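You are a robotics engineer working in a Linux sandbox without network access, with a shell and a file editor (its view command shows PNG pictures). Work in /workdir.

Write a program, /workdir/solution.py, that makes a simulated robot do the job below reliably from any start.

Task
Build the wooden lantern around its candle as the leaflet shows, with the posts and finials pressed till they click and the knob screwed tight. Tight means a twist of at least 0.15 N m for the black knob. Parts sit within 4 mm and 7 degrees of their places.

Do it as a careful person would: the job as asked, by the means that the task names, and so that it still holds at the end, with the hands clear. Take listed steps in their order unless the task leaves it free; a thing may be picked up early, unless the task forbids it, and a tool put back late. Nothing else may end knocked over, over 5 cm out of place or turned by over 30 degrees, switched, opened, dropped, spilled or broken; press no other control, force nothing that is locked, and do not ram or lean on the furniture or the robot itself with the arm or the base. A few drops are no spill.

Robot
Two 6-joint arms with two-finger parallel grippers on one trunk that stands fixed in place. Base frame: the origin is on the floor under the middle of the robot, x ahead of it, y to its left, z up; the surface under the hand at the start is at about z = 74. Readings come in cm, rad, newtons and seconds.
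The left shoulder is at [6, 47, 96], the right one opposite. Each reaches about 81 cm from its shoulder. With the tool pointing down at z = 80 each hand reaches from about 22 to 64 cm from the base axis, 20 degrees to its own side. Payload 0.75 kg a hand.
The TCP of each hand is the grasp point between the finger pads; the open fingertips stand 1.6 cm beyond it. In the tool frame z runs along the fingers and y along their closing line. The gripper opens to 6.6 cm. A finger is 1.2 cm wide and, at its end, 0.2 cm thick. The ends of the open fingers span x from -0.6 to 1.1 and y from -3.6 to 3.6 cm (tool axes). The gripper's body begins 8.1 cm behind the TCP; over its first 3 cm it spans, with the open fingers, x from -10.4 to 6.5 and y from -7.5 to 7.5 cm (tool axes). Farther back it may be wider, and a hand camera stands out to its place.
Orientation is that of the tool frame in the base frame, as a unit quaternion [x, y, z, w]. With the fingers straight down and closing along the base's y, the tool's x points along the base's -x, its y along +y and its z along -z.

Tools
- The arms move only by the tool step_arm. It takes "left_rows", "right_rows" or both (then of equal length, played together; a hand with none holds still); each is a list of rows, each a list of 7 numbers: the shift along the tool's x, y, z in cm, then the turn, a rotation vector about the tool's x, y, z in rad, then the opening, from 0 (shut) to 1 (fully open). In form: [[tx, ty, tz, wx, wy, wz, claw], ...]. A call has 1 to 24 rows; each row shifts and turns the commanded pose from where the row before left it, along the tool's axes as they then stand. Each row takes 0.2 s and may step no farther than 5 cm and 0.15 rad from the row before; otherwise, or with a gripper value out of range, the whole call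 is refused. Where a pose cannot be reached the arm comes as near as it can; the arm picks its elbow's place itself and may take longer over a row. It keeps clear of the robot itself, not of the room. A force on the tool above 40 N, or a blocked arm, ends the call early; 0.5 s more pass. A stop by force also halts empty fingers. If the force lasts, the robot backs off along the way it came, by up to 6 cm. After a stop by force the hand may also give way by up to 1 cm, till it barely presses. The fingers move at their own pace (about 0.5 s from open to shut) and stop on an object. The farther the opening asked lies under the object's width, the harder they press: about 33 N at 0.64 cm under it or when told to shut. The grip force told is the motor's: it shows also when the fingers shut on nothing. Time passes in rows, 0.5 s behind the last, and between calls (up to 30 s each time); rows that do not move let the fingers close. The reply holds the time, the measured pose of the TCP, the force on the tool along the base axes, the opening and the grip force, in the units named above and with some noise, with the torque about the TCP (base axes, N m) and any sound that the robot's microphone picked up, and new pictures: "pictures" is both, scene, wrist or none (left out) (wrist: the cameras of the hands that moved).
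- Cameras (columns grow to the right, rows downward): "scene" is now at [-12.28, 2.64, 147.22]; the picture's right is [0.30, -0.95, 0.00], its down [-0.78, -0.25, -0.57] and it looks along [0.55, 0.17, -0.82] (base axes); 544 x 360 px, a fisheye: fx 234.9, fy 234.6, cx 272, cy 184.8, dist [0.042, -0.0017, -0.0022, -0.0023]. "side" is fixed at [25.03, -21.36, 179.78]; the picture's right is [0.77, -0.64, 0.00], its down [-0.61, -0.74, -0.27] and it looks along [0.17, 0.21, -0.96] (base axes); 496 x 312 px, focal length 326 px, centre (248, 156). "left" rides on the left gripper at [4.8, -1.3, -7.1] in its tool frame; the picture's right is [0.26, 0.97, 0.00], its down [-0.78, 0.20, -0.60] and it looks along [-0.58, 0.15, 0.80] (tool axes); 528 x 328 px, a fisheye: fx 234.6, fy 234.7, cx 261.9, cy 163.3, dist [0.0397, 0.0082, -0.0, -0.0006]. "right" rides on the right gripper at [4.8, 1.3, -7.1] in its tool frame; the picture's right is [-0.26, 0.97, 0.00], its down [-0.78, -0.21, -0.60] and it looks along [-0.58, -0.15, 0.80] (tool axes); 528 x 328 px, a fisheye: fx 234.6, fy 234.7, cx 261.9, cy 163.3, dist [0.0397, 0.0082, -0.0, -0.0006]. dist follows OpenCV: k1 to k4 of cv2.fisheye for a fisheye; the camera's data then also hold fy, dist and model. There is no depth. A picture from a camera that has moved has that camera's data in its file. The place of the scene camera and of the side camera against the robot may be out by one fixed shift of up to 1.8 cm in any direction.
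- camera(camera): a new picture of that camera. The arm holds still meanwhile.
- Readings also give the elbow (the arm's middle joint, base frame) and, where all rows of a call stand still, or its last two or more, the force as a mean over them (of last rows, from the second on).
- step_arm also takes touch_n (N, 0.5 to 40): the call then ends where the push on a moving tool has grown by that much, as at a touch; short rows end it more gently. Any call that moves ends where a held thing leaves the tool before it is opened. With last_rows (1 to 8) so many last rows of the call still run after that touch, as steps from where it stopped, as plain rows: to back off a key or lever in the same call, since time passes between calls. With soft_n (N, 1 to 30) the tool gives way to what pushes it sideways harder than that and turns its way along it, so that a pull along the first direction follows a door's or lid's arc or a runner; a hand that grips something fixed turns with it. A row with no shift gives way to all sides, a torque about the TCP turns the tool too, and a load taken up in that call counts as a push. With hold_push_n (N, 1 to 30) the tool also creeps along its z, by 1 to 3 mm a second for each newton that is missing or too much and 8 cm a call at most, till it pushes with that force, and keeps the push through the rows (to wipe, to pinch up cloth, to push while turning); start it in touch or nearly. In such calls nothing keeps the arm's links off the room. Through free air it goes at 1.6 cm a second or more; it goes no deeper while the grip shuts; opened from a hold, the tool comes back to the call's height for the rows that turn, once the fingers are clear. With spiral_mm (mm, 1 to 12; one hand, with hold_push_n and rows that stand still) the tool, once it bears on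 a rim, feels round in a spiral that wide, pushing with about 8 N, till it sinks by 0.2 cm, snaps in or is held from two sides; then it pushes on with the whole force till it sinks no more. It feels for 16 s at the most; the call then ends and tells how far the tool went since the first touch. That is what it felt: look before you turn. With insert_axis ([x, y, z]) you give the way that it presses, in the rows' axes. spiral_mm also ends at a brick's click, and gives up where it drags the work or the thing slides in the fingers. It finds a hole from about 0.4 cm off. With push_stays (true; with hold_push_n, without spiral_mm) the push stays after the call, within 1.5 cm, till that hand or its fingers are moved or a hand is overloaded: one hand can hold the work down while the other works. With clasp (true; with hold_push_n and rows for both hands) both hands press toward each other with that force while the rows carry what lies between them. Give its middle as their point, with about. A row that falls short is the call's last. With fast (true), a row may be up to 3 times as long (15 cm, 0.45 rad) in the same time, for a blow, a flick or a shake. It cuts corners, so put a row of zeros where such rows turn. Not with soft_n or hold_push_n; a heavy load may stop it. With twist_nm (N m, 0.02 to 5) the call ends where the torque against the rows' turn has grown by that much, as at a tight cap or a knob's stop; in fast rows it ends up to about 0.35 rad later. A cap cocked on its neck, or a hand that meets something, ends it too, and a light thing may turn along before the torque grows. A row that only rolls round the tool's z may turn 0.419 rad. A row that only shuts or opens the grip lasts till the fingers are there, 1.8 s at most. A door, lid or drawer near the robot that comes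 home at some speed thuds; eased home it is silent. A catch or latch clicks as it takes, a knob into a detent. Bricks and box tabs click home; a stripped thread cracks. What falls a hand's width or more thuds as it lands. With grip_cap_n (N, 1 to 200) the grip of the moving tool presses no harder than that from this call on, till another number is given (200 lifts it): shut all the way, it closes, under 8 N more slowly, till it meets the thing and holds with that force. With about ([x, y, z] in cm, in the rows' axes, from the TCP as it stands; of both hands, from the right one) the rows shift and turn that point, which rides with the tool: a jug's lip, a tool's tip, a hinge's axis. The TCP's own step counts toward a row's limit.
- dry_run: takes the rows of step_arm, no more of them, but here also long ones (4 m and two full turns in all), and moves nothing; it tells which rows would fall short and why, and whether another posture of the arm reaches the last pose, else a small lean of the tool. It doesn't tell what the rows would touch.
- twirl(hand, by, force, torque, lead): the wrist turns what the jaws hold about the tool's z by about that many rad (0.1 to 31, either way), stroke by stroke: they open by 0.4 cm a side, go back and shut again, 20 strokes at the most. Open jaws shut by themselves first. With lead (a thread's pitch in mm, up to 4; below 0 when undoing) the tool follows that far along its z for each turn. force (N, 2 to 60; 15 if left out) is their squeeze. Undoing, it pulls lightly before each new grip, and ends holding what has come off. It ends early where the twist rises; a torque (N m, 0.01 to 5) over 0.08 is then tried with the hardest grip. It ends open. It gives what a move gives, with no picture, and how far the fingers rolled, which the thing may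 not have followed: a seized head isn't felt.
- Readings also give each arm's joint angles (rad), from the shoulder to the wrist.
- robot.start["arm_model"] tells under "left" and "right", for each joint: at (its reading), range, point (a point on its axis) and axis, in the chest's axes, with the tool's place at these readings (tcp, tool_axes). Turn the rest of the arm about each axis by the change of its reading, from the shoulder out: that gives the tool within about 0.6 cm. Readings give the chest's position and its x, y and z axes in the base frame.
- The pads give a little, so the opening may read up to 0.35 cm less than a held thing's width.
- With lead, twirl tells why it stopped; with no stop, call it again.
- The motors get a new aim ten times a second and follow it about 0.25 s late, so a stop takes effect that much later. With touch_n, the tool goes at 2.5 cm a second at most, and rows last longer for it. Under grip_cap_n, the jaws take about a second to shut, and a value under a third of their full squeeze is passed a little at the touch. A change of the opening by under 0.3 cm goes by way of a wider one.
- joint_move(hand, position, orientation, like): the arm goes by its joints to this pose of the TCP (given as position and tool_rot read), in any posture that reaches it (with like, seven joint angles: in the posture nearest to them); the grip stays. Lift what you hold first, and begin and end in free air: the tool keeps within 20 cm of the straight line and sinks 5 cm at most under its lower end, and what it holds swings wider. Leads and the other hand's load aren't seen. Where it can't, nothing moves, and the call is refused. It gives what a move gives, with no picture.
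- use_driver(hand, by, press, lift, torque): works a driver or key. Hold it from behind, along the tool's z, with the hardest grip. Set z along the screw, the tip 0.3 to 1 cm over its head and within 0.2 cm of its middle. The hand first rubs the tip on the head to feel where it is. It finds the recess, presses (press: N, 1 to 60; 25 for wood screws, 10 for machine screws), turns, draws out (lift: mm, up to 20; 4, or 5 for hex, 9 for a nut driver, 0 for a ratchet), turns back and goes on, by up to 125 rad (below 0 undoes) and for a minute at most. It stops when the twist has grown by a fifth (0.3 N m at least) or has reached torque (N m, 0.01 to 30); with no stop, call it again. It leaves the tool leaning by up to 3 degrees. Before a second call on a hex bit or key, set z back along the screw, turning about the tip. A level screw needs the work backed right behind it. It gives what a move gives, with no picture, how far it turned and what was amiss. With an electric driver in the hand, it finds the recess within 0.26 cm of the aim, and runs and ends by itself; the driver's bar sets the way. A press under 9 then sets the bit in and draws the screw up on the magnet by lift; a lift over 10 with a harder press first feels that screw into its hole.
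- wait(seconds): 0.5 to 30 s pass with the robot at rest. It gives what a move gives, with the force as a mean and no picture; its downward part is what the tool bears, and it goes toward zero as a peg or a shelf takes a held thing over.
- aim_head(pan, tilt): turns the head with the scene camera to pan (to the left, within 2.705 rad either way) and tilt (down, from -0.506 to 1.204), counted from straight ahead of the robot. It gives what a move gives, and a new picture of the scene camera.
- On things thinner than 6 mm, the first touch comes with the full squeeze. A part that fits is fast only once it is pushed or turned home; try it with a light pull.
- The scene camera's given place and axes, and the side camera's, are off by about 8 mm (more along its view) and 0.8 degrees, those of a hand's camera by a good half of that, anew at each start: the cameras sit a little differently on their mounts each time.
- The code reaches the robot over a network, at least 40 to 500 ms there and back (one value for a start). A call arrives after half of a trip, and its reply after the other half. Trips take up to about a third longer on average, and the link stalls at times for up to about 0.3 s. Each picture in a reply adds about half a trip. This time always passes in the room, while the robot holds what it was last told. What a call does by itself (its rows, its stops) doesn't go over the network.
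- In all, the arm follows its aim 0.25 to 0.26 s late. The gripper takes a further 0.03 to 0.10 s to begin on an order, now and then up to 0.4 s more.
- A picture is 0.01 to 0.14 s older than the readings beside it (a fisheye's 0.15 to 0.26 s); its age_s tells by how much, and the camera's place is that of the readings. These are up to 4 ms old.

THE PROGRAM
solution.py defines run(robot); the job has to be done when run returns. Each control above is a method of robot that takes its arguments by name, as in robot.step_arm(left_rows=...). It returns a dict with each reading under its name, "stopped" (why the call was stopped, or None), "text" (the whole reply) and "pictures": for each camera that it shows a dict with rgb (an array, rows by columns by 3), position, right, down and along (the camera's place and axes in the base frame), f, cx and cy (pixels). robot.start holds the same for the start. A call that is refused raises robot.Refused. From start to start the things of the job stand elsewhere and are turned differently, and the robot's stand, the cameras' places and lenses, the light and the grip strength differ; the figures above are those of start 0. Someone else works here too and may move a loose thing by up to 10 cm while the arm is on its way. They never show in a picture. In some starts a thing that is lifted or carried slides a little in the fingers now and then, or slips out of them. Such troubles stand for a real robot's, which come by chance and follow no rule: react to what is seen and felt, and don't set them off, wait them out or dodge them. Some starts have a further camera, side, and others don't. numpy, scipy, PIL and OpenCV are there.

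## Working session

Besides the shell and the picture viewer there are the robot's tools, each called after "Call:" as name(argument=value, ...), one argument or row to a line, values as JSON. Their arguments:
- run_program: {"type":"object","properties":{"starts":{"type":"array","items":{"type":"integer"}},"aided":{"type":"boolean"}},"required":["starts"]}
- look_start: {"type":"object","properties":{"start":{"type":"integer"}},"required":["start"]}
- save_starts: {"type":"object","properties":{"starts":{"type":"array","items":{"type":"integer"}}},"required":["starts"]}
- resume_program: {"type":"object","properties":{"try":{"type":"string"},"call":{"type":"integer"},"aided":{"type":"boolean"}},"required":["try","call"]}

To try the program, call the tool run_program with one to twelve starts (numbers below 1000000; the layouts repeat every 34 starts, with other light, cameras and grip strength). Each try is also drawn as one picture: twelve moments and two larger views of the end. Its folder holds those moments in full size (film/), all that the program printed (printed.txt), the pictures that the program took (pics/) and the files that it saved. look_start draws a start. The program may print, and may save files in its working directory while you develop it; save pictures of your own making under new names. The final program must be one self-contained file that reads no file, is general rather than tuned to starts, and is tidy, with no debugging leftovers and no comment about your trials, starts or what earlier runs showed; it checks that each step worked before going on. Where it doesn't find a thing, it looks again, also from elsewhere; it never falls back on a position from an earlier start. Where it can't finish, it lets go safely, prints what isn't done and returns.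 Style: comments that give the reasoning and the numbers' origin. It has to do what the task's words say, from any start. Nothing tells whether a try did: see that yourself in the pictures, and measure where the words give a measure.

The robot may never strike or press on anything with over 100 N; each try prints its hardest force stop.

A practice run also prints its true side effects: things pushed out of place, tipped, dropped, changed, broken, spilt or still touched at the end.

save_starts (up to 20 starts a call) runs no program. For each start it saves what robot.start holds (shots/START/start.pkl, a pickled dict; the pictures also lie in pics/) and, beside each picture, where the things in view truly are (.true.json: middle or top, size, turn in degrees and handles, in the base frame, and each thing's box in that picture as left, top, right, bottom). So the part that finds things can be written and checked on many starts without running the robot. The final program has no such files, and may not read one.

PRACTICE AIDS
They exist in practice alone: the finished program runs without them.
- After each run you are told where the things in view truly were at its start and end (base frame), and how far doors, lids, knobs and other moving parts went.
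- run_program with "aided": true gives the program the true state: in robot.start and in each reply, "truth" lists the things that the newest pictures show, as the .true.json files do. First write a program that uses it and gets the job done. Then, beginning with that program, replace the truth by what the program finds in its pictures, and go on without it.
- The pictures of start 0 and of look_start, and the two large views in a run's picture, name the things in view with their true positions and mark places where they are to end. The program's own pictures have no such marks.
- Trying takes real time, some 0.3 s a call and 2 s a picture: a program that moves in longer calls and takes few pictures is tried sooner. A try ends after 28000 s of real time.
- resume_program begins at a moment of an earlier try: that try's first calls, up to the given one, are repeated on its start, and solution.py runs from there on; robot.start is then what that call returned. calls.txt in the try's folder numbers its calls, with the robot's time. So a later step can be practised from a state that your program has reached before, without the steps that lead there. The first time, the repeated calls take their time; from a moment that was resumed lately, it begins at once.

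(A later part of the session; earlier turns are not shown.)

```bash
cd /workdir; cat src/i_job.py
```

```text
# ---------------------------------------------------------------- building

class Fitter:
    """Takes single parts and puts them in their seats."""
    TWIST = 0.18   # N m as the motors read it: the task's 0.15, and 0.03 for the last joint's own friction
    PITCH = 0.125   # of the screw
    FREE_TURN = 32   # rad; the knob's thread is some 0.8 cm or 40 rad long

    def __init__(self, bench):
        self.bench, self.world = bench, bench.world
        self.errand = None   # the plan at work, and where its part was taken

    def watch(self, plan):
        """Brings the other hand to where it sees the seat and is out of the way."""
        hand, bench, shape, seat = plan.hand, self.bench, plan.part.shape, plan.seat
        watcher, put, top = bench.other(hand), plan.goal @ plan.hold, seat.gates[0]
        poses = [shifted(put, height * UP) for height in (0, top + 1, top + 5)]
        poses += [T @ pose(-back * UP) for T in (put, plan.grasp()) for back in (0, 9)]
        poses += [put @ spin for spin in turns(8) if seat.screwed]
        solids = [hand.solids(hand.posture(T)) for T in poses]
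        keep_off = sum(solids, hand.solids() + [(shape, shifted(plan.goal, height * UP)) for height in (0, top + 3)])
        if seat.owner is not None:
            # The part's lower end and all round it, seen across the view of the hand's own camera.
            points = carry(plan.goal, [*box_corners((top + 0.7) * UP, np.array([*shape.half[:2] - 0.2, 0.6])),
                                       *box_corners(top * UP, np.array([*shape.half[:2] + 0.7, 2.5]))])
            screens = solids[1][::2] + [(finger_bodies(GRIPS[seat.kind][2]), shifted(put, top * UP))]
            screens += [(part.shape, part.pose()) for part in self.world.things if part.under(bench.base)]
            with contextlib.suppress(Trouble):   # the hand's own camera can do without it
                return bench.travel(watcher, bench.viewpoint(watcher, points, 0.55, keep_off, screens, along=put[:3, 1]))
        if Router(watcher, Room(keep_off), watcher.balls()).gap(watcher.q) < 4:
            bench.park(watcher)

    def expect(self, hand, part):
        """Makes sure that a part is still there; one that is in the lantern can only have moved with that."""
        thing = self.bench.base if part.under(self.bench.base) else part
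        share, worth = self.bench.look(hand).shows(thing)
        if share < 0.35 and worth > 8:
            raise Missing(thing)

    def stand_off(self, plan):
        """Brings the hand as far behind its grasp as reach and room allow: the camera then has the best view."""
        hand, bench, away = plan.hand, self.bench, back_off(plan.part.kind)
        room, best = Room(bench.placed([plan.part]) + bench.other(hand).solids()), None
        for back in np.linspace(away, 11, 5):
            T = plan.grasp() @ pose(-back * UP)
            if not np.isfinite(strain(hand.posture(T))) or room.gap(T, bulk(hand.OPEN)) < 0.7:
                break
            best = T
        if best is None:
            best = plan.grasp() @ pose(-away * UP)
            hand.open(plan.openings[0])
        bench.travel(hand, hand.joints(best))

    def approach(self, plan):
        """Brings the open fingers round the part, looking on the way: someone may have moved it."""
        hand, part = plan.hand, plan.part
        self.stand_off(plan)
        part.loosen(self.bench.finder.doubt(part.kind, 0.1 if part.parent else 0.2))
        self.expect(hand, part)
        hand.open(hand.OPEN if plan.lean[1, 2] else plan.openings[0])
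        hand.move(plan.grasp() @ pose(-(back_off(part.kind) - 1) * UP), step=1.6, tries=1)
        self.expect(hand, part)
        for _ in range(3):
            hand.move(plan.grasp(), step=0.8, tries=1)
            self.bench.look(hand)
            if (abs(step_to(inverse(plan.grasp()) @ hand.pose(), pose())[:3]) < [0.15, 0.15, 0.12]).all():
                return

    def take(self, plan):
        hand, part = plan.hand, plan.part
        self.approach(plan)
        before = inverse(hand.pose()) @ part.pose() @ plan.lean
        self.bench.heard.clear()
        hand.open(0)
        if not hand.grips(part):
            print(f'The fingers closed to {hand.gap} cm on the {part.kind}.')
            raise Missing(part)
        # The pads centre the part between them and turn it flat against them.
        grip = carry(before, GRIPS[part.kind][0] * UP)
        square = turn(cross(before[:3, :3] @ plan.hold[:3, 1], np.array([0.0, 1, 0])))
        part.put(pose(grip * [1, 0, 1], square) @ pose(-grip) @ before, np.zeros(6), hand.fingers)
        part.loosen([0.06, 0.03, 0.06, 0.006, 0.015, 0.01], about=grip)
        hand.held = part

    def lift(self, hand, seat):
        """Raises the held part straight up, till it is clear of the seat if it is in that."""
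        part = hand.held
        depth = max(seat.gates[0] - seat.height(part), 0) if seat.owner is not None and seat.aside(part) < 2 else 0
        clear = shifted(hand.pose(), max(depth + headroom(part.kind) + 0.2, 2.5) * UP)
        hand.follow(hand.line(clear, 0.5, needed=0.7), free=False)
        self.bench.look(hand)

    def jolt(self, hand):
        """A touch may have moved the part in the fingers, or the base on the table."""
        hand.held.loosen([0.04, 0.02, 0.06, 0.008, 0.02, 0.008], about=TIP / 2)
        self.bench.base.loosen(spread(0.15, 0.002, 0.0002, 0.015))

    def check(self, hand, seat, touched=False):
        """Looks at the part and its seat from both hands."""
        bench = self.bench
        if touched:
            self.jolt(hand)
        shares, worths = np.transpose([bench.look(either).shows(bench.base) for either in (hand, bench.other(hand))])
        if seat.owner.kind != 'rack' and worths.max() > 30 and shares[worths > 30].max() < 0.3:
            raise Missing(bench.base)

    def snapped(self, seat):
        return seat.clicks and self.bench.clicked()

    def feel(self, hand, seat):
        """Finds how far a post has slid down in the fingers, by a touch beside its hole; its long edges do not show that."""
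        part, gate = hand.held, seat.gates[0]
        beside = 0.55 * unit((seat.pose() - seat.owner.pose())[:3, 3] * [1, 1, 0])
        hand.hover(shifted(seat.over(part, gate + 1.7), beside) @ inverse(part.local()), 0)
        for _ in range(4):
            before = seat.height(part)
            held_up = hand.sink(0.7, 0.25)
            if before - seat.height(part) < 0.4:
                break
        slid = seat.height(part) - gate
        hand.sink(-held_up - 0.6, 0.4)
        if slid > 0.2:
            part.nominal = shifted(part.nominal, -slid * hand.pose()[2, :3])
        self.jolt(hand)

    def enter(self, hand, seat, gate):
        """Brings the part's lower end through the gate, the height at which it can catch.

        The fits leave about as much room as the arm's scatter, and a part that is dragged over a
        rim only swings in the fingers. So it is aimed in free air and tried with a light touch,
        till it goes in. Where it lands on the rim tells how to aim the next time.
        """
        part, touched, blocked, aim, chance = hand.held, False, 0, np.zeros(6), np.random.default_rng(0)
        depth = 0.5 if part.kind == 'panel' else min(0.35, gate)   # the posts' grooves are flared for 0.2 cm
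        for tries in range(30):
            free = hand.hover(nudged(seat.over(part, gate + (0.2 if tries else 0.3)), aim) @ inverse(part.local()), tries)
            blocked += not free
            if self.snapped(seat):
                return
            if blocked > 2:
                break
            if free and seat.aside(part, aim) > 0.15 and tries % 3 < 2 and not touched:
                continue
            if not free:
                part.loosen([0.2, 0.02, 0.3, 0.008, 0.04, 0.008], about=TIP / 2)
            self.check(hand, seat, touched or not free)
            touched = free and seat.aside(part, aim) < min(0.08 + 0.01 * tries, 0.2)
            if touched:
                held_up = hand.sink(seat.height(part) - gate + depth - (hand.pose() - hand.pose(hand.meant))[2, 3], 0.15)
                if held_up > 0.3 * depth and part.kind == 'panel':   # shaken, it slides down the flare
                    held_up = hand.wiggle(0.18)
                if held_up > 0.3 * depth:
                    self.check(hand, seat, touched)
                if seat.height(part) < gate - 0.5 * depth or self.snapped(seat) or seat.screwed and seat.aside(part) < 0.12:
                    return
                # A part that catches though it looks right is seen wrongly by a little; the aim then roams.
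                roam = chance.normal(0, min(0.008 * tries, 0.07), 6) * [1, 1, 0, 0, 0, 0.1]
                aim = np.clip(0.85 * aim - 0.5 * seat.miss(part) + roam, -0.15, 0.15)
        raise Trouble(f'the {part.kind} does not go in')

    def lower(self, hand, seat, height):
        """Goes down to this height over the seat in short steps; tells whether nothing held the part up.

        A sound between two calls is lost, so the arm comes fully to rest where a click is due.
        """
        for step in itertools.chain((0.7, 1.0), itertools.repeat(1.5)):
            left = seat.height(hand.held) - height - (hand.pose() - hand.pose(hand.meant))[2, 3]
            if hand.sink(np.clip(left, 0.01, step), 0.3, 5 if seat.clicks else 1) > 0.65:
                return False
            if left < step or self.snapped(seat):
                return True

    def insert(self, hand, seat, short):
        """Brings the held part down into the seat, all but the last short bit.

        Once it is well past the last place where it could catch, its own weight would do the rest.
        """
        part = hand.held
        gates = [gate for gate in seat.gates if gate < seat.height(part) + 0.2]
        slack = 0.5 if seat.clicks or short else min(seat.gates[-1] / 2, 0.6)
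        for _ in range(6):
            if gates:
                self.enter(hand, seat, gates.pop(0))
            clear = self.snapped(seat) or self.lower(hand, seat, gates[0] + 0.3 if gates else -0.45 if seat.clicks else short - 0.2)
            if self.snapped(seat) or seat.clicks and seat.height(part) < 0.4 and self.click(hand):
                return
            self.check(hand, seat, touched=True)
            height = seat.height(part)
            if height < short + slack:
                return
            gates = [gate for gate in seat.gates if gate < height + 0.5]
            if not clear and not (gates and gates[0] > height - 0.3):
                gates.insert(0, height)
        raise Trouble(f'the {part.kind} sticks')

    def click(self, hand):
        """Presses ever harder till the click is heard. The fingers slide along a part from about 24 N."""
        for force in (4, 9, 15):
            if not self.bench.clicked():
                hand.press(force)
        return self.bench.clicked()

    def screw(self, plan):
        """Turns the knob down its thread and tight.

        A stroke moves the last joint alone, so that the lantern is not dragged about; a tilted tool
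        takes short strokes. Fingers that slip round the knob walk off it, so it is turned in one
        go only while it is surely far from the thread's end.
        """
        hand, knob, seat = plan.hand, plan.part, plan.seat
        free, height = 0, seat.height(knob)
        if not seat.has(knob):
            self.enter(hand, seat, seat.gates[0])
            free, height = self.FREE_TURN, seat.gates[0]
        first, last = np.clip(hand.q[5], -1.7, 1.7) + np.array([-0.9, 0.9]) if plan.grip.tilt else (-2.6, 2.6)
        axes = hand.pose(np.append(hand.joints(seat.over(knob, 0) @ plan.hold, hand.q)[:5], first))[:3, :3]
        hold = pose(GRIPS['knob'][0] * UP - axes @ ((TIP[2] - GRIPS['knob'][1]) * UP), axes)
        self.leave(plan, height)
        for stroke in range(int(80 / (last - first))):
            angle, tight = last - hand.q[5], False
            free -= angle
            gently = free < 0 or seat.height(knob) < 0.25
            if stroke:
                hand.open(0, squeeze=200 if gently else 12)
                if not hand.grips(knob):
                    raise Trouble('the knob is not between the fingers')
            if stroke or gently:
                hand.sink(0.45 if gently else 0.27, 0.3)
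            if gently:
                tight = self.tighten(hand, last)
            else:
                hand.roll(last, free=False)
            self.release(plan, 0 if tight else max(seat.height(knob) - self.PITCH * angle / (2 * np.pi), 0))
            if tight:
                return
            hand.roll(first)
            self.centre(plan, hold, stroke)
        raise Trouble('the knob does not get tight')

    def centre(self, plan, hold, stroke):
        """Brings the open fingers round the knob on its screw, to about a millimetre."""
        hand, knob, seat = plan.hand, plan.part, plan.seat
        for tries in range(4):
            hand.hover(shifted(hold, seat.over(knob, seat.height(knob))[:3, 3]), stroke + tries)
            if tries == 0:
                self.check(hand, seat)
            if norm((shifted(hold, knob.pose()[:3, 3]) - hand.pose())[:3, 3] * [1, 1, 0.4]) < 0.09 + 0.02 * tries:
                return

    def tighten(self, hand, last):
        """Turns the knob bit by bit up to the last joint's reading last; tells whether it has got tight.

        The thread ends abruptly, and the full grip then slips at about 0.3 N m. A running thread
        reads up to 0.1 N m, and each reading scatters by 0.03, so four in a row are taken.
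        """
        twists = []
        while hand.meant[5] < last + 0.3 * bool(twists) - 0.05 and len(twists) < 7:
            hand.roll(hand.meant[5] + 0.05 if twists else min(hand.meant[5] + 0.4, last), free=False)
            twists = twists + [hand.twist] if hand.twist > 0.12 else []
            if len(twists) > 3 and np.mean(twists[-4:]) > self.TWIST + 0.03 * (len(twists) < 7):
                return True
        return False

    def leave(self, plan, height):
        """From now on the part belongs to the seat's owner or to the table."""
        part, seat, bench = plan.part, plan.seat, self.bench
        plan.hand.held = None
        if seat.owner is None:
            T = part.pose()
            part.put(upright([*T[:2, 3], seat.pose()[2, 3]], yaw_of(T)), bench.finder.doubt(part.kind, 0.2))
        else:
            part.put(inverse(seat.owner.pose()) @ seat.over(part, height), spread(0.04, 0.1, 0.006, 0.02), seat.owner)
            bench.base.loosen(spread(0.15, 0.002, 0.0002, 0.05 if seat.screwed else 0.015))

    def release(self, plan, height=0.0):
        plan.hand.open(plan.openings[1])
        self.leave(plan, height)

    def withdraw(self, plan):
        hand = plan.hand
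        hand.follow(hand.line(hand.pose() @ pose(-back_off(plan.part.kind) * UP), 1.0, needed=0.6))
        self.bench.open_wide(hand)

    def confirm(self, hand, part):
        """Makes sure that a part is where it was left."""
        hands = [hand, self.bench.other(hand)] if part.parent else [hand]
        for _ in range(2):
            sights = [self.bench.look(either).sights[part] for either in hands]
            if max(sight.share for sight in sights) > 0.45 or sum(sight.worth.sum() for sight in sights) < 8:
                return
            part.loosen(spread(0.3, 0.4 if part.parent else 0, 0.03, 0.1))
        raise Missing(part)

    def put(self, plan):
        """Brings the held part into the seat and leaves it there."""
        hand, part, seat, bench = plan.hand, plan.part, plan.seat, self.bench
        carried = not seat.has(part)
        if carried:
            over = shifted(plan.goal, (seat.gates[0] + headroom(part.kind)) * UP)
            bench.travel(hand, hand.joints(over @ inverse(part.local())))
            part.loosen([0.1, 0.02, 0.1, 0.004, 0.03, 0.006], about=TIP / 2)
        if seat.owner is None:
            bench.look(hand)
            hand.move(seat.over(part, 0.6) @ inverse(part.local()), step=0.6)
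            self.lower(hand, seat, -0.2)
        else:
            self.check(hand, seat)
            if carried and part.kind == 'post':
                self.feel(hand, seat)
            if seat.screwed:
                self.screw(plan)
            else:
                self.insert(hand, seat, plan.grip.short)
        self.release(plan)
        self.withdraw(plan)
        if carried and not self.snapped(seat):
            self.confirm(hand, part)

    def begin(self, plan):
        """Takes the part; returns the place that it is taken from."""
        part = plan.part
        self.watch(plan)
        racked = part.parent is not None and part.parent.kind == 'rack'
        origin = Seat(part.kind, part.parent, part.local(), [TENON]) if racked else Seat(part.kind, None, part.pose())
        self.errand = plan, plan.seat if plan.seat.has(part) else origin
        self.take(plan)
        return self.errand[1]

    def transfer(self, plan):
        origin = self.begin(plan)
        if origin is not plan.seat:
            self.lift(plan.hand, origin)
        self.put(plan)
        self.errand = None

    def slide(self, plan, poses):
        """Slides the base along the poses. Its peg is too short to carry it safely, so it is only just lifted."""
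        hand = plan.hand
        self.begin(plan)
        path = [hand.q]
        for T in poses:
            path += hand.line(shifted(T, 0.3 * UP) @ inverse(plan.part.local()), 1.0, path[-1], slow=False)
        hand.follow(path[1:], free=False)
        self.lower(hand, plan.seat, -0.1)
        self.release(plan)
        self.withdraw(plan)
        self.confirm(hand, plan.part)
        self.errand = None

    def put_back(self, plan, origin):
        self.lift(plan.hand, origin if origin.aside(plan.part) < 2 else plan.seat)
        plan.hand.reckon()
        plan.seat, plan.goal = origin, origin.pose()
        plan.openings = plan.openings[:1] * 2
        self.put(plan)

    def set_down(self, plan, origin):
        """Lets go where the hand is, once the part rests on something.

        A part that has slipped out over its seat or its slot has most likely dropped into that.
        """
        hand, part = plan.hand, plan.part
        if hand.grips(part) and not self.snapped(plan.seat) and part.kind != 'base':
            with contextlib.suppress(Trouble):
                while hand.sink(1.0, 0.4) < 0.6:
                    pass
        below = part.pose()[:3, 3] * [1, 1, 0]
        floor = Seat(part.kind, None, pose(below + (TABLE if part.kind == 'base' else self.bench.finder.floor_at(below)) * UP))
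        plan.seat = next((seat for seat in (plan.seat, origin) if seat.owner is not None and seat.aside(part) < 0.7), floor)
        self.release(plan, np.clip(plan.seat.height(part), 0, plan.seat.gates[0]) * plan.seat.screwed)

    def recover(self, patient):
        """After a trouble, leaves the hand open and in free air. With patience, what it holds goes back to where it was."""
        plan, origin = self.errand
        hand, part = plan.hand, plan.part
        held, home = hand.held is part, self.snapped(plan.seat)
        if held and patient and hand.grips(part) and not (home or part.kind == 'base' or origin is plan.seat):
            self.put_back(plan, origin)
            self.errand = None
            return
        if held:
            self.set_down(plan, origin)
        hand.open(max(plan.openings[0], hand.gap))
        if norm(hand.pose()[:3, 3] - part.middle()) < part.shape.radius + 4:
            with contextlib.suppress(Trouble):
                self.withdraw(plan)
        hand.reckon()
        self.errand = None
        if held and not home:
            self.confirm(hand, part)


class Builder:
    """Does the leaflet's steps in their order."""
    TRIES = 6

    def __init__(self, robot):
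        self.bench = Bench(robot)
        self.world, self.planner, self.fitter = self.bench.world, Planner(self.bench), Fitter(self.bench)
        self.todo = ['survey', 'base'] + ORDER
        self.fitted, self.site = [], None
        self.astray, self.doubted = [], []   # things that are not where they were thought to be, and those that once were not
        self.clues = {}   # for a kind that is missing, the place to look at first

    def loose(self, *kinds):
        return [thing for thing in self.world.of(*kinds) if thing not in self.fitted]

    def unknown(self):
        return [kind for kind in dict.fromkeys(LOOSE) for _ in range(self.todo.count(kind) - len(self.loose(kind)))]

    def catch_up(self):
        """Looks for all that has gone astray, so that nothing unknown lies in the way of the next move."""
        bench = self.bench
        while self.astray:
            thing = self.astray[0]
            if thing.kind == 'base':
                bench.find_again(thing)
            elif thing.kind in LOOSE:
                self.world.things.remove(thing)
                self.look_round(thing.kind, thing.middle())
                if thing.parent is not None and thing.kind in self.unknown():   # the fingers will tell if it is in its seat
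                    self.world.things.append(thing)
            elif thing.parent is None or thing in self.doubted:
                self.world.things.remove(thing)
            elif not thing.under(bench.base):   # it may have moved with its rack's tray
                bench.find_again(thing.parent.parent)
            self.doubted.append(self.astray.pop(0))
        while self.clues:
            self.look_round(*self.clues.popitem())

    def look_round(self, kind, place):
        self.bench.search(self.unknown(), np.array([*place[:2], TABLE + 1]), [], 6, [kind])

    def seek(self, kind):
        """Makes sure that the parts of a kind that are still needed are known; at least one must be."""
        self.bench.search(self.unknown(), None, [], 4 if self.loose(kind) else 10, [kind])
        if kind in LOOSE and not self.loose(kind):
            # It may have been moved to a place that was well seen at first, or been taken for another part of its colour.
            self.bench.surveyed = 0
            for part in self.loose(*(other for other in LOOSE if Finder.LOOKS[other][0] == Finder.LOOKS[kind][0])):
                self.world.things.remove(part)
                self.clues[part.kind] = part.middle()
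            self.catch_up()
        if not self.loose(kind):
            raise Trouble(f'the {kind} is not to be found')

    def pairs(self, kind, base, roof=None):
        """The loose parts of a kind, each with a free seat.

        Racks are emptied from the front and seats are filled from the back: nothing then blocks reach or view.
        """
        side = SHOULDER['right' if kind == 'finial' else 'left']
        seats = [seat for seat in seats_for(kind, base, roof) if not any(seat.has(part) for part in self.fitted if part.kind == kind)]
        begun = [(part, seat) for part in self.loose(kind) for seat in seats if seat.has(part)]
        return begun or list(zip(sorted(self.loose(kind), key=lambda part: norm(part.pose()[:3, 3] - SHOULDER['left'])),
                                 sorted(seats, key=lambda seat: -norm(seat.pose()[:3, 3] - side))))

    def carry_out(self, plan):
        if plan.part.kind == 'roof':   # it may have hidden something
            self.clues.update({kind: plan.part.middle() for kind in self.unknown()})
        self.fitter.transfer(plan)

    def make_room(self, part, seat, taken):
        """Sets a part aside if it lies on ground that is taken, or will be hard to bring to its seat when its turn comes."""
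        before, base = set(ORDER[:ORDER.index(part.kind)]), Seat('base', None, self.site)
        lantern = [(SHAPES[kind], seat.pose()) for kind in sorted(before) for seat in seats_for(kind, base)] + [(SHAPES['base'], self.site)]
        for _ in range(3):
            plan = self.planner.plan(part, seat, self.bench.placed([part, *self.world.of('base', *before)]) + lantern, taken)
            if plan is None:
                return
            self.carry_out(plan)

    def move_base(self):
        base, cleared = self.bench.base, []
        self.site = self.planner.site(base)
        site, way = Seat('base', None, self.site), self.planner.slide(base.pose(), self.site)
        taken = Room([(base.shape, T) for T in way])
        while pairs := [pair for kind in dict.fromkeys(LOOSE) for pair in self.pairs(kind, site) if pair[0] not in cleared]:
            # Tall things go first, and what lies in the way before what only has to change hands.
            part, seat = min(pairs, key=lambda pair: (self.planner.clear_of(pair[0].kind, pair[0].pose(), taken), -pair[0].shape.height))
            self.make_room(part, seat, taken)
            self.catch_up()
            cleared.append(part)
        for _ in range(3):
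            if apart(base.pose(), self.site) < 2:
                return
            way = self.planner.slide(base.pose(), self.site)
            plan = self.planner.plan(base, site, via=[(0, T) for T in way[2:-2]])
            self.fitter.slide(plan, way[:1 + np.argmin([apart(T, plan.goal) for T in way])])
        raise Trouble('the base does not come along')

    def add(self, kind):
        if not self.fitted and apart(self.bench.base.pose(), self.site) > 3:
            self.move_base()
        self.seek(kind)
        part, seat = self.pairs(kind, self.bench.base, next((part for part in self.fitted if part.kind == 'roof'), None))[0]
        again = seat.has(part)
        for _ in range(0 if again and self.fitter.snapped(seat) else 4):
            plan = self.planner.plan(part, seat)
            self.carry_out(plan)
            if plan.seat is seat:
                break
        if seat.height(part) > 0.4 or seat.aside(part) > 0.4:   # the task's 4 mm
            raise Trouble(f'the {kind} is not quite in its place')
        # A part that is down and stays silent when it is pressed a second time has clicked unheard.
        if seat.clicks and not self.bench.clicked() and not (again and not self.bench.heard):
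            raise Trouble(f'the {kind} has not clicked')
        self.bench.heard.clear()
        self.fitted.append(part)

    def step(self, name):
        self.catch_up()
        if name == 'survey':
            self.bench.survey()
        elif name == 'base':
            self.move_base()
        else:
            self.add(name)

    def attempt(self, action, *arguments):
        """Tells whether the action went through; if not, prints why."""
        try:
            action(*arguments)
            return True
        except (Trouble, np.linalg.LinAlgError) as trouble:
            print(f'Trouble: {trouble}')
            if isinstance(trouble, Missing) and trouble.thing not in self.astray:
                self.astray.append(trouble.thing)
            return False

    def build(self):
        failures = 0
        while self.todo and failures < self.TRIES:
            failures += 1
            if self.attempt(self.step, self.todo[0]):
                self.todo, failures = self.todo[1:], 0
            for patient in (True, True, False, False):
                if self.fitter.errand:
                    self.attempt(self.fitter.recover, patient)
        for hand in self.bench.hands.values():
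            self.attempt(self.bench.park, hand)
        print('Not done: ' + ', '.join(self.todo) if self.todo else 'The lantern is built.')


def run(robot):
    Builder(robot).build()
```

```bash
cd /workdir; cat src/h_plan.py src/g_bench.py
```

```text
# ---------------------------------------------------------------- grips and seats

ORDER = ['dish', 'candle'] + ['post'] * 4 + ['panel'] * 4 + ['roof', *BLOCK_WIDTHS, 'bead', 'knob'] + ['finial'] * 4
ROOF_HEIGHT = BASE_TOP - TENON + POST_TOP

# For each kind: the height at which it is gripped, how far the fingertips reach beyond that, its
# width there, and how many turns about its axis leave it the same (24 stands for round).
# The base is lifted by its centre peg and the roof by its square one.
GRIPS = {'base': (2.45, 0.35, 0.66, 1), 'dish': (0.9, 0.65, 5.8, 24), 'candle': (5.9, 0.9, 4.4, 24),
         'post': (7.9, 1.2, 2.0, 4), 'panel': (12.1, 0.7, 0.5, 2), 'roof': (3.6, 1.1, 1.15, 4),
         'bead': (0.9, 0.6, 2.4, 24), 'knob': (1.45, 1.0, 2.9, 24), 'finial': (0.8, 0.55, 1.66, 24),
         **{name: (0.7, 0.5, wide, 4) for name, wide in BLOCK_WIDTHS.items()}}


def back_off(kind):
    """How far the fingers come and go along themselves, to be well clear of a part."""
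    return max(SHAPES[kind].height - GRIPS[kind][0] + GRIPS[kind][1] + 0.7, 3.3)


def headroom(kind):
    """How high a part is carried over a rim. Only a post is long enough to slide far down in the fingers and still be held."""
    return 2.4 if kind == 'post' else 1.2


def opening(kind, cramped=False):
    """The gap with which the fingers go round a part and let go of it."""
    return min(GRIPS[kind][2] + (0.55 if cramped else 1.4), Hand.OPEN)


@functools.cache
def bulk_round(kind, cramped=False):
    """The hand round a part, with all that its fingertips sweep over as they shut."""
    gap = opening(kind, cramped)
    swept = np.vstack([bulk(less) for less in np.linspace(GRIPS[kind][2], gap, 3)[:2]])
    return np.vstack([bulk(gap), swept[swept[:, 2] > 1]])


def turns(count):
    return np.array([pose(R=about_z(2 * np.pi * k / count)) for k in range(count)])


@functools.cache
def footprint(kind):
    """Points all over the ground that a part covers, high enough to meet a tray's rim but not its floor."""
    ground = np.unique(skin(SHAPES[kind], 1.4)[:, :2].round(1), axis=0)
    return np.c_[ground, np.full(len(ground), TRAY_FLOOR + 0.1), np.zeros(len(ground))]


class Grip:
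    """One way to hold a kind of part: hold is the fingers' pose in its frame."""

    def __init__(self, kind, tilt, heading=0.0, higher=0.0):
        height, beyond = GRIPS[kind][0] + higher, GRIPS[kind][1]
        R = tool_axes(heading, tilt)
        # Tilting must not bring the lower corner of a fingertip, which is 0.96 wide, any lower.
        place = (height + max(beyond * (np.cos(tilt) - 1) + 0.48 * abs(np.sin(tilt)), 0)) * UP
        # Fingers tilted this far would meet a post: they let a panel slide down the last of its way.
        # Holding it nearer to its side then gains reach, which is all that such a tilt is for.
        self.short = 3.0 if kind == 'panel' and abs(tilt) > 0.75 else 0.0
        place[0] = -2.0 * np.sign(tilt) * bool(self.short)
        middle = TIP * [kind != 'knob', 0, 1] - beyond * UP   # the knob is turned about the tool's own axis
        self.tilt, self.hold = tilt, pose(place - R @ middle, R)
        # Tilted back, the camera is right over the part and sees nothing of a tall one's lower end.
        self.cost = 1.5 * tilt ** 2 + max(-tilt, 0) * height / 8 + self.short / 2 + 8 * higher


@functools.cache
def grips_for(kind):
    """The grips in which the hand clears the part and the table under it."""
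    room = Room([(SHAPES[kind], pose(TABLE * UP))])
    headings = np.arange(24) * np.pi / 12 if kind == 'base' else [0.0]   # the base's peg is round
    # Tilted back, the camera would come down on a post's top.
    grips = [Grip(kind, tilt, heading) for tilt in np.arange(-1 if kind == 'post' else -13, 14) / 10 for heading in headings]
    if kind == 'bead':   # in a tray's corner it can only be pinched above the rim
        grips += [Grip(kind, tilt, higher=0.8) for tilt in np.arange(-3, 4) / 5]
    return [grip for grip in grips if room.gap(shifted(grip.hold, TABLE * UP), bulk(opening(kind)), upward=4) > 0.2]


class Seat:
    """Where a part belongs: a pose on an owner (None: on the table), and the heights at which it can catch on the way in."""

    def __init__(self, kind, owner, T, gates=(0.0,), clicks=False):
        self.kind, self.owner, self.T, self.gates, self.clicks = kind, owner, T, gates, clicks
        self.screwed = kind == 'knob' and owner is not None

    def pose(self):
        return self.T if self.owner is None else self.owner.pose() @ self.T

    def over(self, part, height):
        """The pose at this height over the seat that is nearest to the part's."""
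        yaw = yaw_of(inverse(self.pose()) @ part.pose())
        count = GRIPS[self.kind][3]
        return self.pose() @ upright(height * UP, yaw - (count <= 4) * wrap(yaw, 2 * np.pi / count))

    def height(self, part):
        return carry(inverse(self.pose()), part.pose()[:3, 3])[2]

    def miss(self, part):
        """How the part's lower end is off sideways and in its turn."""
        return step_to(part.pose(), self.over(part, 0)) * [1, 1, 0, 0, 0, 1]

    def aside(self, part, aim=0):
        """How far the part's lower end is off its aim; a wide one's ends also count its turn."""
        return norm((self.miss(part) - aim) * [1, 1, 0, 0, 0, {'panel': 4.3, 'roof': 7.0}.get(self.kind, 0.8)])

    def has(self, part):
        """Whether the part is in the seat, or on its way in. A knob that only rests on its screw may have caught."""
        top = self.gates[0] + (0.15 if self.screwed else -0.2)
        return self.owner is not None and self.aside(part) < 0.3 and -0.5 < self.height(part) < top


def seats_for(kind, base, roof=None):
    """The leaflet's places for one kind of part. The roof may be yet to come."""
    roof = roof or Seat('roof', base, pose(ROOF_HEIGHT * UP))
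    if kind == 'post':
        return [Seat(kind, base, pose((x, y, BASE_TOP - TENON)), [TENON], clicks=True) for x, y in CORNERS]
    if kind == 'panel':
        return [Seat(kind, base, pose(R=about_z(yaw)) @ pose((0, 5.0, BASE_TOP)), [POST_TOP - TENON]) for yaw in QUARTERS]
    if kind == 'finial':
        return [Seat(kind, roof, pose((x, y, ROOF_TOP)), [0.7], clicks=True) for x, y in ROOF_PINS]
    owner, height, tops = {
        'dish': (base, BASE_TOP, [BASE_TOP + 0.7]), 'candle': (base, BASE_TOP + 0.75, [BASE_TOP + 1.5]),
        'roof': (base, ROOF_HEIGHT, [BASE_TOP - TENON + 15.0]),
        'bead': (roof, ROOF_TOP + 3 * BLOCK_HEIGHT, [SCREW_TOP]), 'knob': (roof, ROOF_TOP + 3 * BLOCK_HEIGHT + 1.8, [SCREW_TOP]),
        **{name: (roof, ROOF_TOP + k * BLOCK_HEIGHT, [SCREW_TOP, 4.8]) for k, name in enumerate(BLOCK_WIDTHS)}}[kind]
    return [Seat(kind, owner, pose(height * UP), [top - height for top in tops])]


# ---------------------------------------------------------------- planning

class Plan:
    """One hand takes a part, which is turned by spin and may be leant first, and puts it in a seat."""

    def __init__(self, hand, part, grip, lean, spin, seat, goal, openings):
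        self.hand, self.part, self.grip, self.lean, self.seat, self.openings = hand, part, grip, lean, seat, openings
        self.hold, self.goal = spin @ grip.hold, goal @ inverse(spin)

    def grasp(self):
        return self.part.pose() @ self.lean @ self.hold


class Stop:
    """A place on a part's way, and what each hand and grip costs there.

    At first only reach is counted. Room for the hand is slow to check, and is left till a grip is wanted.
    """

    def __init__(self, seat, hands, room, leans=(0.0,)):
        self.seat, self.room, grips = seat, room, grips_for(seat.kind)
        self.variants = [(pose(R=turn([lean, 0, 0])), spin) for lean in leans for spin in turns(GRIPS[seat.kind][3])]
        self.poses = np.array([seat.pose() @ lean @ spin for lean, spin in self.variants])
        fingers = self.poses @ np.array([grip.hold for grip in grips])[:, None]
        raised = pose((seat.gates[0] + headroom(seat.kind)) * UP) @ fingers
        if seat.gates[0] > 5:
            fingers[..., 2, 3] += [[grip.short] for grip in grips]
        back = fingers @ pose(-back_off(seat.kind) * UP)
        self.ends, self.chosen = (fingers, back), {}
        postures = np.concatenate([hand.posture(np.array([fingers, raised, back])) for hand in hands], 1)
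        strains = strain(postures)
        self.options = strains[0] + strains[1:].mean(0) + np.repeat(15 * np.abs(leans), GRIPS[seat.kind][3])
        if seat.screwed:   # strokes need a tool that is upright or nearly, and the first should be a long one
            self.options += np.tile([[40 * grip.tilt if 0 <= grip.tilt < 0.11 else np.inf] for grip in grips], (len(hands), 1))
            self.options += ramp(postures[0, ..., 5], -2.4, 2.6)
        self.costs = self.options.min(1)

    def within(self, room):
        """The same stop among other things."""
        stop = copy.copy(self)
        stop.room, stop.chosen, stop.costs = room, {}, self.options.min(1)
        return stop

    def settle(self, grip):
        """Adds the want of room to this grip's cost, and chooses the part's turn. Tells whether that was new."""
        if grip in self.chosen:
            return False
        kind, best = self.seat.kind, (np.inf, None)
        fingers, back = (poses[grip % len(poses)] for poses in self.ends)
        for k in np.argsort(self.options[grip]):
            if self.options[grip, k] >= best[0]:
                break
            way = np.linspace(fingers[k], back[k], int(back_off(kind) / 3) + 1)
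            for cramped in (False, True):
                gap = min(self.room.gap(T, bulk_round(kind, cramped), upward=4) for T in way)
                cost = self.options[grip, k] + 3 * ramp(-gap, -1.5, -0.1) ** 2 + 2 * cramped + 20 * max(0.1 - gap, 0)
                if gap > -0.1 and cost < best[0]:
                    best = cost, (k, cramped)
                if not -0.6 < gap < 0.1:
                    break
        self.costs[grip], self.chosen[grip] = best
        return True


class Planner:
    """Chooses hands, grips and places for the things of a bench. Costs are in the units of strain."""
    PAUSE = 3.0   # what setting a part down on the way costs

    def __init__(self, bench):
        self.bench, self.hands = bench, list(bench.hands.values())

    def plan(self, part, seat, later=None, taken=None, via=None):
        """The first move of the easiest way to the seat; the part may be set down twice, to change hands or grips.

        Looking ahead, later is what will stand about when its turn comes, and till then the part
        must keep off what is taken. The plan is None if the part can stay where it is.
        """
        kind, room = part.kind, Room(self.bench.placed([part]))
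        later = room if later is None else Room(later)
        # A panel can lean in its rack's slot, which brings the farthest one within reach.
        leans = [0, -0.1, 0.1, -0.17, 0.17] if kind == 'panel' and part.parent else [0]
        now, prices = [Stop(Seat(kind, None, part.pose(), [1.3]), self.hands, room, leans)], [0.0]
        end = Stop(seat, self.hands, later)
        for wider in (False, True):
            for price, T in () if not wider or part.parent else self.spots(part, room) if via is None else via:
                now.append(Stop(Seat(kind, None, T), self.hands, room))
                prices.append(self.PAUSE + price)
            last = now if later is room else [stop.within(later) for stop in now]
            free = [taken is None or self.clear_of(kind, stop.seat.pose(), taken) for stop in now]
            # Looking ahead, a part that has no way on from anywhere is at least put out of the way.
            cost, legs = self.cheapest(now, last, end, np.array(prices), np.where(free, 0, np.inf), np.inf if later is room else 30)
            if cost < self.PAUSE + 1:
                break
        if not np.isfinite(cost):
            raise Trouble(f'no hand can bring the {kind} to its place')
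        if not legs or legs[0][2] is end and later is not room:
            return None
        start, grip, stop = legs[0]
        hand, number = divmod(grip, len(grips_for(kind)))
        (first, tight), (second, tighter) = start.chosen[grip], stop.chosen[grip]
        return Plan(self.hands[hand], part, grips_for(kind)[number], *start.variants[first], stop.seat, stop.poses[second],
                    (opening(kind, tight), opening(kind, tighter)))

    def cheapest(self, now, last, end, prices, stays, limit):
        """The cost and the legs of the cheapest way from the first stop to the end. A leg is a stop, a grip and a stop."""
        grips = np.tile([grip.cost for grip in grips_for(end.seat.kind)], len(self.hands))
        while True:
            here, there = (np.array([stop.costs for stop in stops]) for stops in (now, last))
            onward = there + grips + end.costs
            lying, ways, best = np.where(np.arange(len(now)), np.inf, 0), [[]] * len(now), (np.inf, [])
            for _ in range(3):
                totals = lying + stays + np.minimum(onward.min(1), limit)
                k = totals.argmin()
                if totals[k] < best[0]:
                    best = totals[k], ways[k] + [(last[k], onward[k].argmin(), end)] * bool(onward[k].min() < limit)
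                held = lying[:, None] + here + grips
                sources, put = held.argmin(0), held.min(0) + here + prices[:, None]
                ways = [ways[sources[grip]] + [(now[sources[grip]], grip, stop)] for stop, grip in zip(now, put.argmin(1))]
                lying = put.min(1)
            if not any([stop.settle(grip) for start, grip, goal in best[1] for stop in (start, goal)]):
                return best

    def spots(self, part, room):
        """Free poses for a part on the table or in a tray, each with a price for being cramped or far."""
        finder, ground, options = self.bench.finder, footprint(part.kind), []
        right, left = sorted(tray.pose()[1, 3] for tray in self.bench.world.of('tray'))
        for place in np.mgrid[22:64:1.5, right - 30:left + 20:1.5, TABLE:TABLE + 1].reshape(3, -1).T:
            place[2] = finder.floor_at(place)
            for yaw in (0, np.pi / 6, np.pi / 3)[:1 if GRIPS[part.kind][3] > 4 else 3]:
                T = upright(place, yaw)
                gap = room.gap(T, ground, upward=100) if finder.on_table(carry(T, ground[:, :3]), 2).all() else 0
                if gap > 1.0:
                    options.append((norm(place - part.pose()[:3, 3]) / 25 + max(4.5 - gap, 0) ** 2 / 4, yaw, T))
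        kept = {}
        for price, yaw, T in sorted(options, key=lambda option: -option[0]):   # the best of each 4.5 cm square
            kept[(yaw, *T[:2, 3] // 4.5)] = price, T
        return list(kept.values())

    @staticmethod
    def slide(start, site):
        """The base's poses as it slides to the site; it turns only once it is clear of where it stood."""
        step = step_to(site, start)
        return [nudged(start, step * np.repeat([share, ramp(share, 0.3, 1)], 3)) for share in np.linspace(0, 1, 14)]
< truncated lines 274-302 >
...fort(sites) + self.PAUSE * (np.arange(len(sites)) < len(sites) - 1), (np.inf, None)
        for k in np.argsort(costs):
            if costs[k] >= best[0]:
                break
            way = self.slide(start, sites[k])
            swept = Room([(base.shape, T) for T in way[::2] + way[-1:]])
            cost = costs[k] + max(3 - room.gap(sites[k], ground, upward=100), 0) ** 2
            cost += sum(self.PAUSE + 5 * (part.kind == 'roof') for part in loose if not self.clear_of(part.kind, part.pose(), swept))
            if cost < best[0] and all(room.gap(T, ground, upward=100) > least for T in way):
                best = cost, sites[k]
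        if best[1] is None:
            raise Trouble('there is no room to build')
        return best[1]

    @staticmethod
    def clear_of(kind, T, room):
        return room.gap(upright([*T[:2, 3], TABLE], yaw_of(T)), footprint(kind), upward=100) > 1.0


# ---------------------------------------------------------------- looking about

class Bench:
    """Both hands, and what their cameras have shown of the table."""
    # The right hand's first views, mirrored for the left: the TCP from the middle between the
    # trays, tilt and roll. The first shows both trays and the base; then the roll changes by
    # degrees, so that each view's error is small by what the ones before have taught.
    SURVEY = [(0, -16, 27, 0.6, -2.9), (8, -40, 27, 0.6, -2.9), (-8, -52, 27, 0.5, -2.9), (-14, -10, 28, 0.5, -2.9),
              (-6, -24, 24, 0.15, -1.7), (-14, -10, 24, 0.2, -0.7), (-18, -26, 24, 0, 0.9), (-20, -46, 26, -0.2, 0)]
    CLEAR_VIEWS = unit(np.array([[-0.22, 0, 1], [-0.42, 0, 1]]))   # in the tool frame: over and between the fingertips
    SLIDES = np.diag([0.8, 0.8, 0, 0, 0, 0.1])[[0, 1, 5]]   # about as far as a hand's camera follows edges

    def __init__(self, robot):
        self.world, self.hands, self.head, self.heard = World(), {}, None, []
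        self.finder, self.surveyed = Finder(self.world), 0
        self.stand = self.world.add('stand', pose(), np.zeros(6))
        for side in HANDS:
            self.hands[side] = Hand(robot, self.world, side, self.hands, self.heard)

    @property
    def base(self):
        return self.world.of('base')[0]

    def clicked(self):
        """A post or finial snaps as it goes home, and pops if it is drawn out again."""
        return [sound for sound in self.heard if sound in ('snap', 'pop')][-1:] == ['snap']

    def other(self, hand):
        return self.hands['left' if hand.side == 'right' else 'right']

    def visible(self):
        """The things whose shapes are known well enough to steer by."""
        return [thing for thing in self.world.things if thing.kind not in ('leaflet', 'wall', 'stand')]

    def placed(self, without=()):
        """Shapes and poses of all that is not in a hand."""
        return [(thing.shape, thing.pose()) for thing in self.world.things
                if thing not in without and not any(thing is hand.held for hand in self.hands.values())]

    def travel(self, hand, q):
        room, balls = Room(self.placed() + self.other(hand).solids()), hand.balls()
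        if room.gap(hand.pose(q), balls) < min(room.gap(hand.pose(), balls), 0) - 0.4:
            raise Trouble(f'the {hand.side} hand has no room there')
        if abs(q - hand.q).max() > hand.TICK:
            hand.follow(Router(hand, room, balls).way(hand.q, q))
        self.open_wide(hand)

    def open_wide(self, hand):
        """Clears the view of an empty hand's camera, if the fingers have room."""
        if not hand.held and hand.claw < 1:
            room = Room(self.placed())
            if room.gap(hand.pose(), bulk(hand.OPEN)) >= min(room.gap(hand.pose(), hand.balls()), 0.3):
                hand.open(hand.OPEN)

    def aimed(self, hand, place, tilt, roll):
        """The readings for a pose that is given for the right hand, or its mirror image for the left."""
        sign = 1 if hand.side == 'right' else -1
        place = np.array(place) * [1, sign, 1]
        way = place - SHOULDER[hand.side]
        return hand.posture(pose(place, tool_axes(np.arctan2(way[1], way[0]), tilt, sign * roll)))

    def park(self, hand):
        self.travel(hand, self.aimed(hand, (30, -50, 108), 0, 0))

    def look(self, hand, tries=2):
        """Takes a picture with a hand's camera and learns from it."""
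        picture = Picture(hand.call('camera', camera=hand.side)['pictures'][hand.side], hand.camera)
        if hand.gap > 3 and not hand.held:
            hand.fingers.shape = finger_shape(hand.gap)
            self.world.study(picture, [hand.fingers], 1)
        for either in self.hands.values():
            either.hide(picture)
        world = self.world
        things = self.visible()
        before = world.x.copy(), world.P.copy()
        picture.sights = world.study(picture, things, tries)
        for thing, slips, least in self.slips():
            share, worth = picture.shows(thing)
            if share < least and worth > 12:
                better, unknowns = world.trace(picture, thing, slips)
                if better > max(share + 0.08, 0.5):
                    world.x, world.P = before
                    world.x[thing.unknowns] = unknowns
                    world.P[thing.unknowns, thing.unknowns] += 0.1 * slips.T @ slips
                    before = world.x.copy(), world.P.copy()
                    picture.sights = world.study(picture, things, tries)
        return picture

    def slips(self):
        """What can move unfelt: a part in the fingers, and the base on the table.

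        Each comes with its three likeliest steps, and the share of its edges below which these are tried.
        """
        for part in filter(None, (hand.held for hand in self.hands.values())):
            across, along, lever = np.array([0.0, 1, 0]), part.local()[:3, 2], part.local()[:3, 3] - TIP / 2
            aside = cross(across, along)
            swing, rock = (np.append(cross(axis, lever), axis) for axis in (0.1 * across, 0.03 * aside))
            # Pictures hardly show how far a post has slid along itself; that is left to the touch.
            yield part, np.array([swing, np.pad(0.4 * aside, (0, 3)), rock if part.kind == 'post' else np.pad(0.5 * along, (0, 3))]), 0.6
        for base in self.world.of('base'):
            if base.parent is None:
                yield from ((base, size * self.SLIDES, least) for size, least in ((1, 0.6), (2.5, 0.3)))

    def look_with_head(self):
        data = self.hands['left'].call('aim_head', pan=0, tilt=0.9)['pictures']['scene']
        self.head = self.head or Camera(self.world, camera_pose(data), [0.8] * 3 + [0.012] * 3)   # the task's error
        picture = Picture(data, self.head)
        for hand in self.hands.values():
            hand.hide(picture)
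        return picture

    def find_trays(self):
        """Finds the large things from the head, and with them what stands in the trays' racks."""
        world, picture = self.world, self.look_with_head()
        trays, bases = (self.finder.guesses(kind, [picture], count, []) for kind, count in (('tray', 2), ('base', 1)))
        if len(trays) < 2 or not bases:
            raise Trouble('the trays and the base are not to be seen')
        rough, exact = spread(1.5, 0.02, 0.002, 0.08), spread(0.2, 0.01, 0.001, 0.005)
        left, right = (world.add('tray', T, rough) for _, T in sorted(trays, key=lambda guess: -guess[1][1, 3]))
        world.add('base', bases[0][1], rough)
        rack = world.add('rack', pose(), exact, left)
        world.add('sticks', pose(), exact, right)
        for x in RACK_PLACES:
            world.add('post', pose((x, POST_ROW, TRAY_FLOOR)), spread(0.1, 0.01, 0.006, 0.02), rack)
            world.add('panel', upright((x, PANEL_ROW, TRAY_FLOOR), np.pi / 2), spread(0.15, 0.01, 0.015, 0.015), rack)
        world.study(picture, world.of('tray', 'base'))
        self.finder.find_leaflet(picture)
        world.add('wall', shifted(pose(right.pose()[:3, 3]), (0, -42, 0)), np.zeros(6))   # the nearest that the wall stands
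        return picture

    def find_again(self, thing):
        """Follows the base or a tray, with all that it carries, to where it has been pushed."""
        for hand in self.hands.values():
            self.park(hand)
        picture, old, doubt = self.look_with_head(), thing.pose(), spread(0.5, 0.02, 0.002, 0.05)
        starts = [old] + [shifted(old, 8 * about_z(angle)[0]) for angle in np.arange(6) * np.pi / 3]   # it goes by up to 10 cm
        best = 0.4, old
        for start in starts:
            thing.put(start, doubt)
            share, unknowns = self.world.trace(picture, thing, 5 * self.SLIDES)
            if share > best[0]:
                best = share, nudged(start, np.array(unknowns))
            if share > 0.7:
                break
        thing.put(best[1], doubt)
        if best[1] is old:
            raise Trouble(f'the {thing.kind} is not to be found')
        self.world.study(picture, self.visible())

    def sweep(self):
        """Pictures of the whole table from both hands."""
        middle = np.mean([tray.pose()[:3, 3] for tray in self.world.of('tray')], 0)
        pictures = []
        for hand in self.hands.values():
            self.park(self.other(hand))
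            for *offset, tilt, roll in self.SURVEY:
                q = self.aimed(hand, middle * [0.5, 0.5 if hand.side == 'right' else -0.5, 1] + [26, 0, 0] + offset, tilt, roll)
                if np.isfinite(strain(q)):
                    self.travel(hand, q)
                    pictures.append(self.look(hand, tries=8))
        return pictures

    def survey(self):
        world, finder = self.world, self.finder
        world.things = [self.stand]
        for hand in self.hands.values():
            hand.reckon()
        for hand in self.hands.values():
            self.park(hand)
        from_head = self.find_trays()
        pictures = self.sweep()
        world.study(from_head, world.of('tray', 'base', 'rack', 'post', 'panel'))
        for picture in pictures:
            world.anchor(picture, self.visible())
        pictures.append(from_head)
        finder.find_front_edge(pictures)
        missing = list(LOOSE)
        for thing in finder.find(LOOSE, pictures):
            missing.remove(thing.kind)
        # What is still missing after a few more views is hidden, and is sought again when it is needed.
        self.search(missing, None, pictures, 5)
        self.surveyed = finder.coverage(pictures)[1]

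    def search(self, kinds, near, pictures, views, wanted=LOOSE):
        """Looks for things till the wanted ones among them are found.

        It looks from several sides round a place where they were last, then where the table was seen least.
        """
        kinds, targets = list(kinds), []
        for view in range(views):
            if not set(kinds) & set(wanted):
                break
            target = near if near is not None and view < 3 else self.least_seen(pictures, targets, near)
            targets.append(target)
            hands = sorted(self.hands.values(), key=lambda hand: norm(target - SHOULDER[hand.side]))
            hand = hands[target is near and view == 2]
            with contextlib.suppress(Trouble):
                eyes = [picture.T[:3, 3] for picture in pictures if picture.q is not None]
                self.travel(hand, self.viewpoint(hand, box_corners(target, np.array([7, 7, 0])), 1.25,
                                                 self.other(hand).solids(), self.placed(), unlike=eyes))
                pictures.append(self.look(hand, tries=8))
                for thing in self.finder.find(kinds, pictures):
                    kinds.remove(thing.kind)

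    def least_seen(self, pictures, tried, near):
        grid, weight = self.finder.coverage(pictures)
        need = np.exp(-(weight + self.surveyed * (near is None)) / 0.25) * self.finder.on_table(grid, 1)
        need *= (np.minimum(*(norm(grid - shoulder) for shoulder in SHOULDER.values())) < 80) & (abs(grid[..., 1] + 4) < 58)
        for thing in self.world.of('base', 'roof', 'leaflet'):   # nothing shows under or behind these
            beyond = abs(carry(inverse(upright(thing.pose()[:3, 3], yaw_of(thing.pose()))), grid)[..., :2])
            need *= (beyond > [15 if thing.kind == 'leaflet' else 7, thing.shape.half[1]]).any(-1)
        need = cv2.blur(need, (9, 9)) / (1 + (0 if near is None else norm(grid - near) / 25))
        for target in tried:
            need *= 0.3 + 0.7 * ramp(norm(grid - target), 6, 16)
        return grid[np.unravel_index(need.argmax(), need.shape)]

    def viewpoint(self, hand, points, slope, keep_off=(), in_the_way=(), along=None, unlike=()):
        """A posture in which the camera looks down on the points at about this slope.

        The hand stays clear of the shapes to keep off. It looks rather along a level line, if one
        is given, and not from where the eyes were that it is to be unlike.
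        """
        target, mount = points.mean(0), hand.camera.local()[:3, 3]
        way, poses = target - SHOULDER[hand.side], [hand.pose()]
        for swing, tilt, roll in itertools.product(np.arange(-0.9, 1, 0.3), np.arange(0, 1.5, 0.2), (0, -0.8, 0.8, -1.6, 1.6, -2.7, 2.7)):
            R = tool_axes(np.arctan2(way[1], way[0]) + swing, tilt, roll)
            poses += [pose(target - R @ (distance * aim + mount), R) for distance in (19, 22, 26, 30, 35) for aim in self.CLEAR_VIEWS]
        poses = np.array(poses)
        postures, eyes = hand.posture(poses), poses[:, :3, 3] + poses[:, :3, :3] @ mount
        postures[0] = hand.q
        rays, travel = unit(eyes - target), norm((postures - hand.q) * [1, 1, 1, 0.5, 0.5, 0.3])
        shown = hand.sees(poses, points)
        costs = (0.5 * strain(postures) + norm(eyes - target) / 8 + 4 * (np.arcsin(rays[:, 2]) - slope) ** 2
                 + 0.2 * travel + 0.3 * (travel > 0) + 6 * (1 - shown.mean(1)))
        if along is not None:
            costs += 1.5 * (1 - (unit(rays[:, :2]) @ unit(along[:2])) ** 2)
        for eye in unlike:
            costs += 6 * ramp(rays @ unit(eye - target), 0.8, 1)
        router = Router(hand, Room(self.placed() + list(keep_off)), bulk(hand.OPEN))
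        screens = [(shape, inverse(T)) for shape, T in [*in_the_way, (self.stand.shape, pose())]]
        best, tested = (np.inf, None), 0
        for k in np.argsort(costs):
            if costs[k] >= best[0] or tested > 60:
                break
            gap = router.gap(postures[k])
            if gap > 2.0:
                hidden = np.any([shape.hides(carry(back, points), carry(back, eyes[k])) for shape, back in screens], 0)
                best, tested = min(best, (costs[k] + 0.5 * max(4 - gap, 0) + 5 * (hidden & shown[k]).mean(), k)), tested + 1
        if best[1] is None:
            raise Trouble(f'the {hand.side} hand finds no place to look from')
        return postures[best[1]]
```

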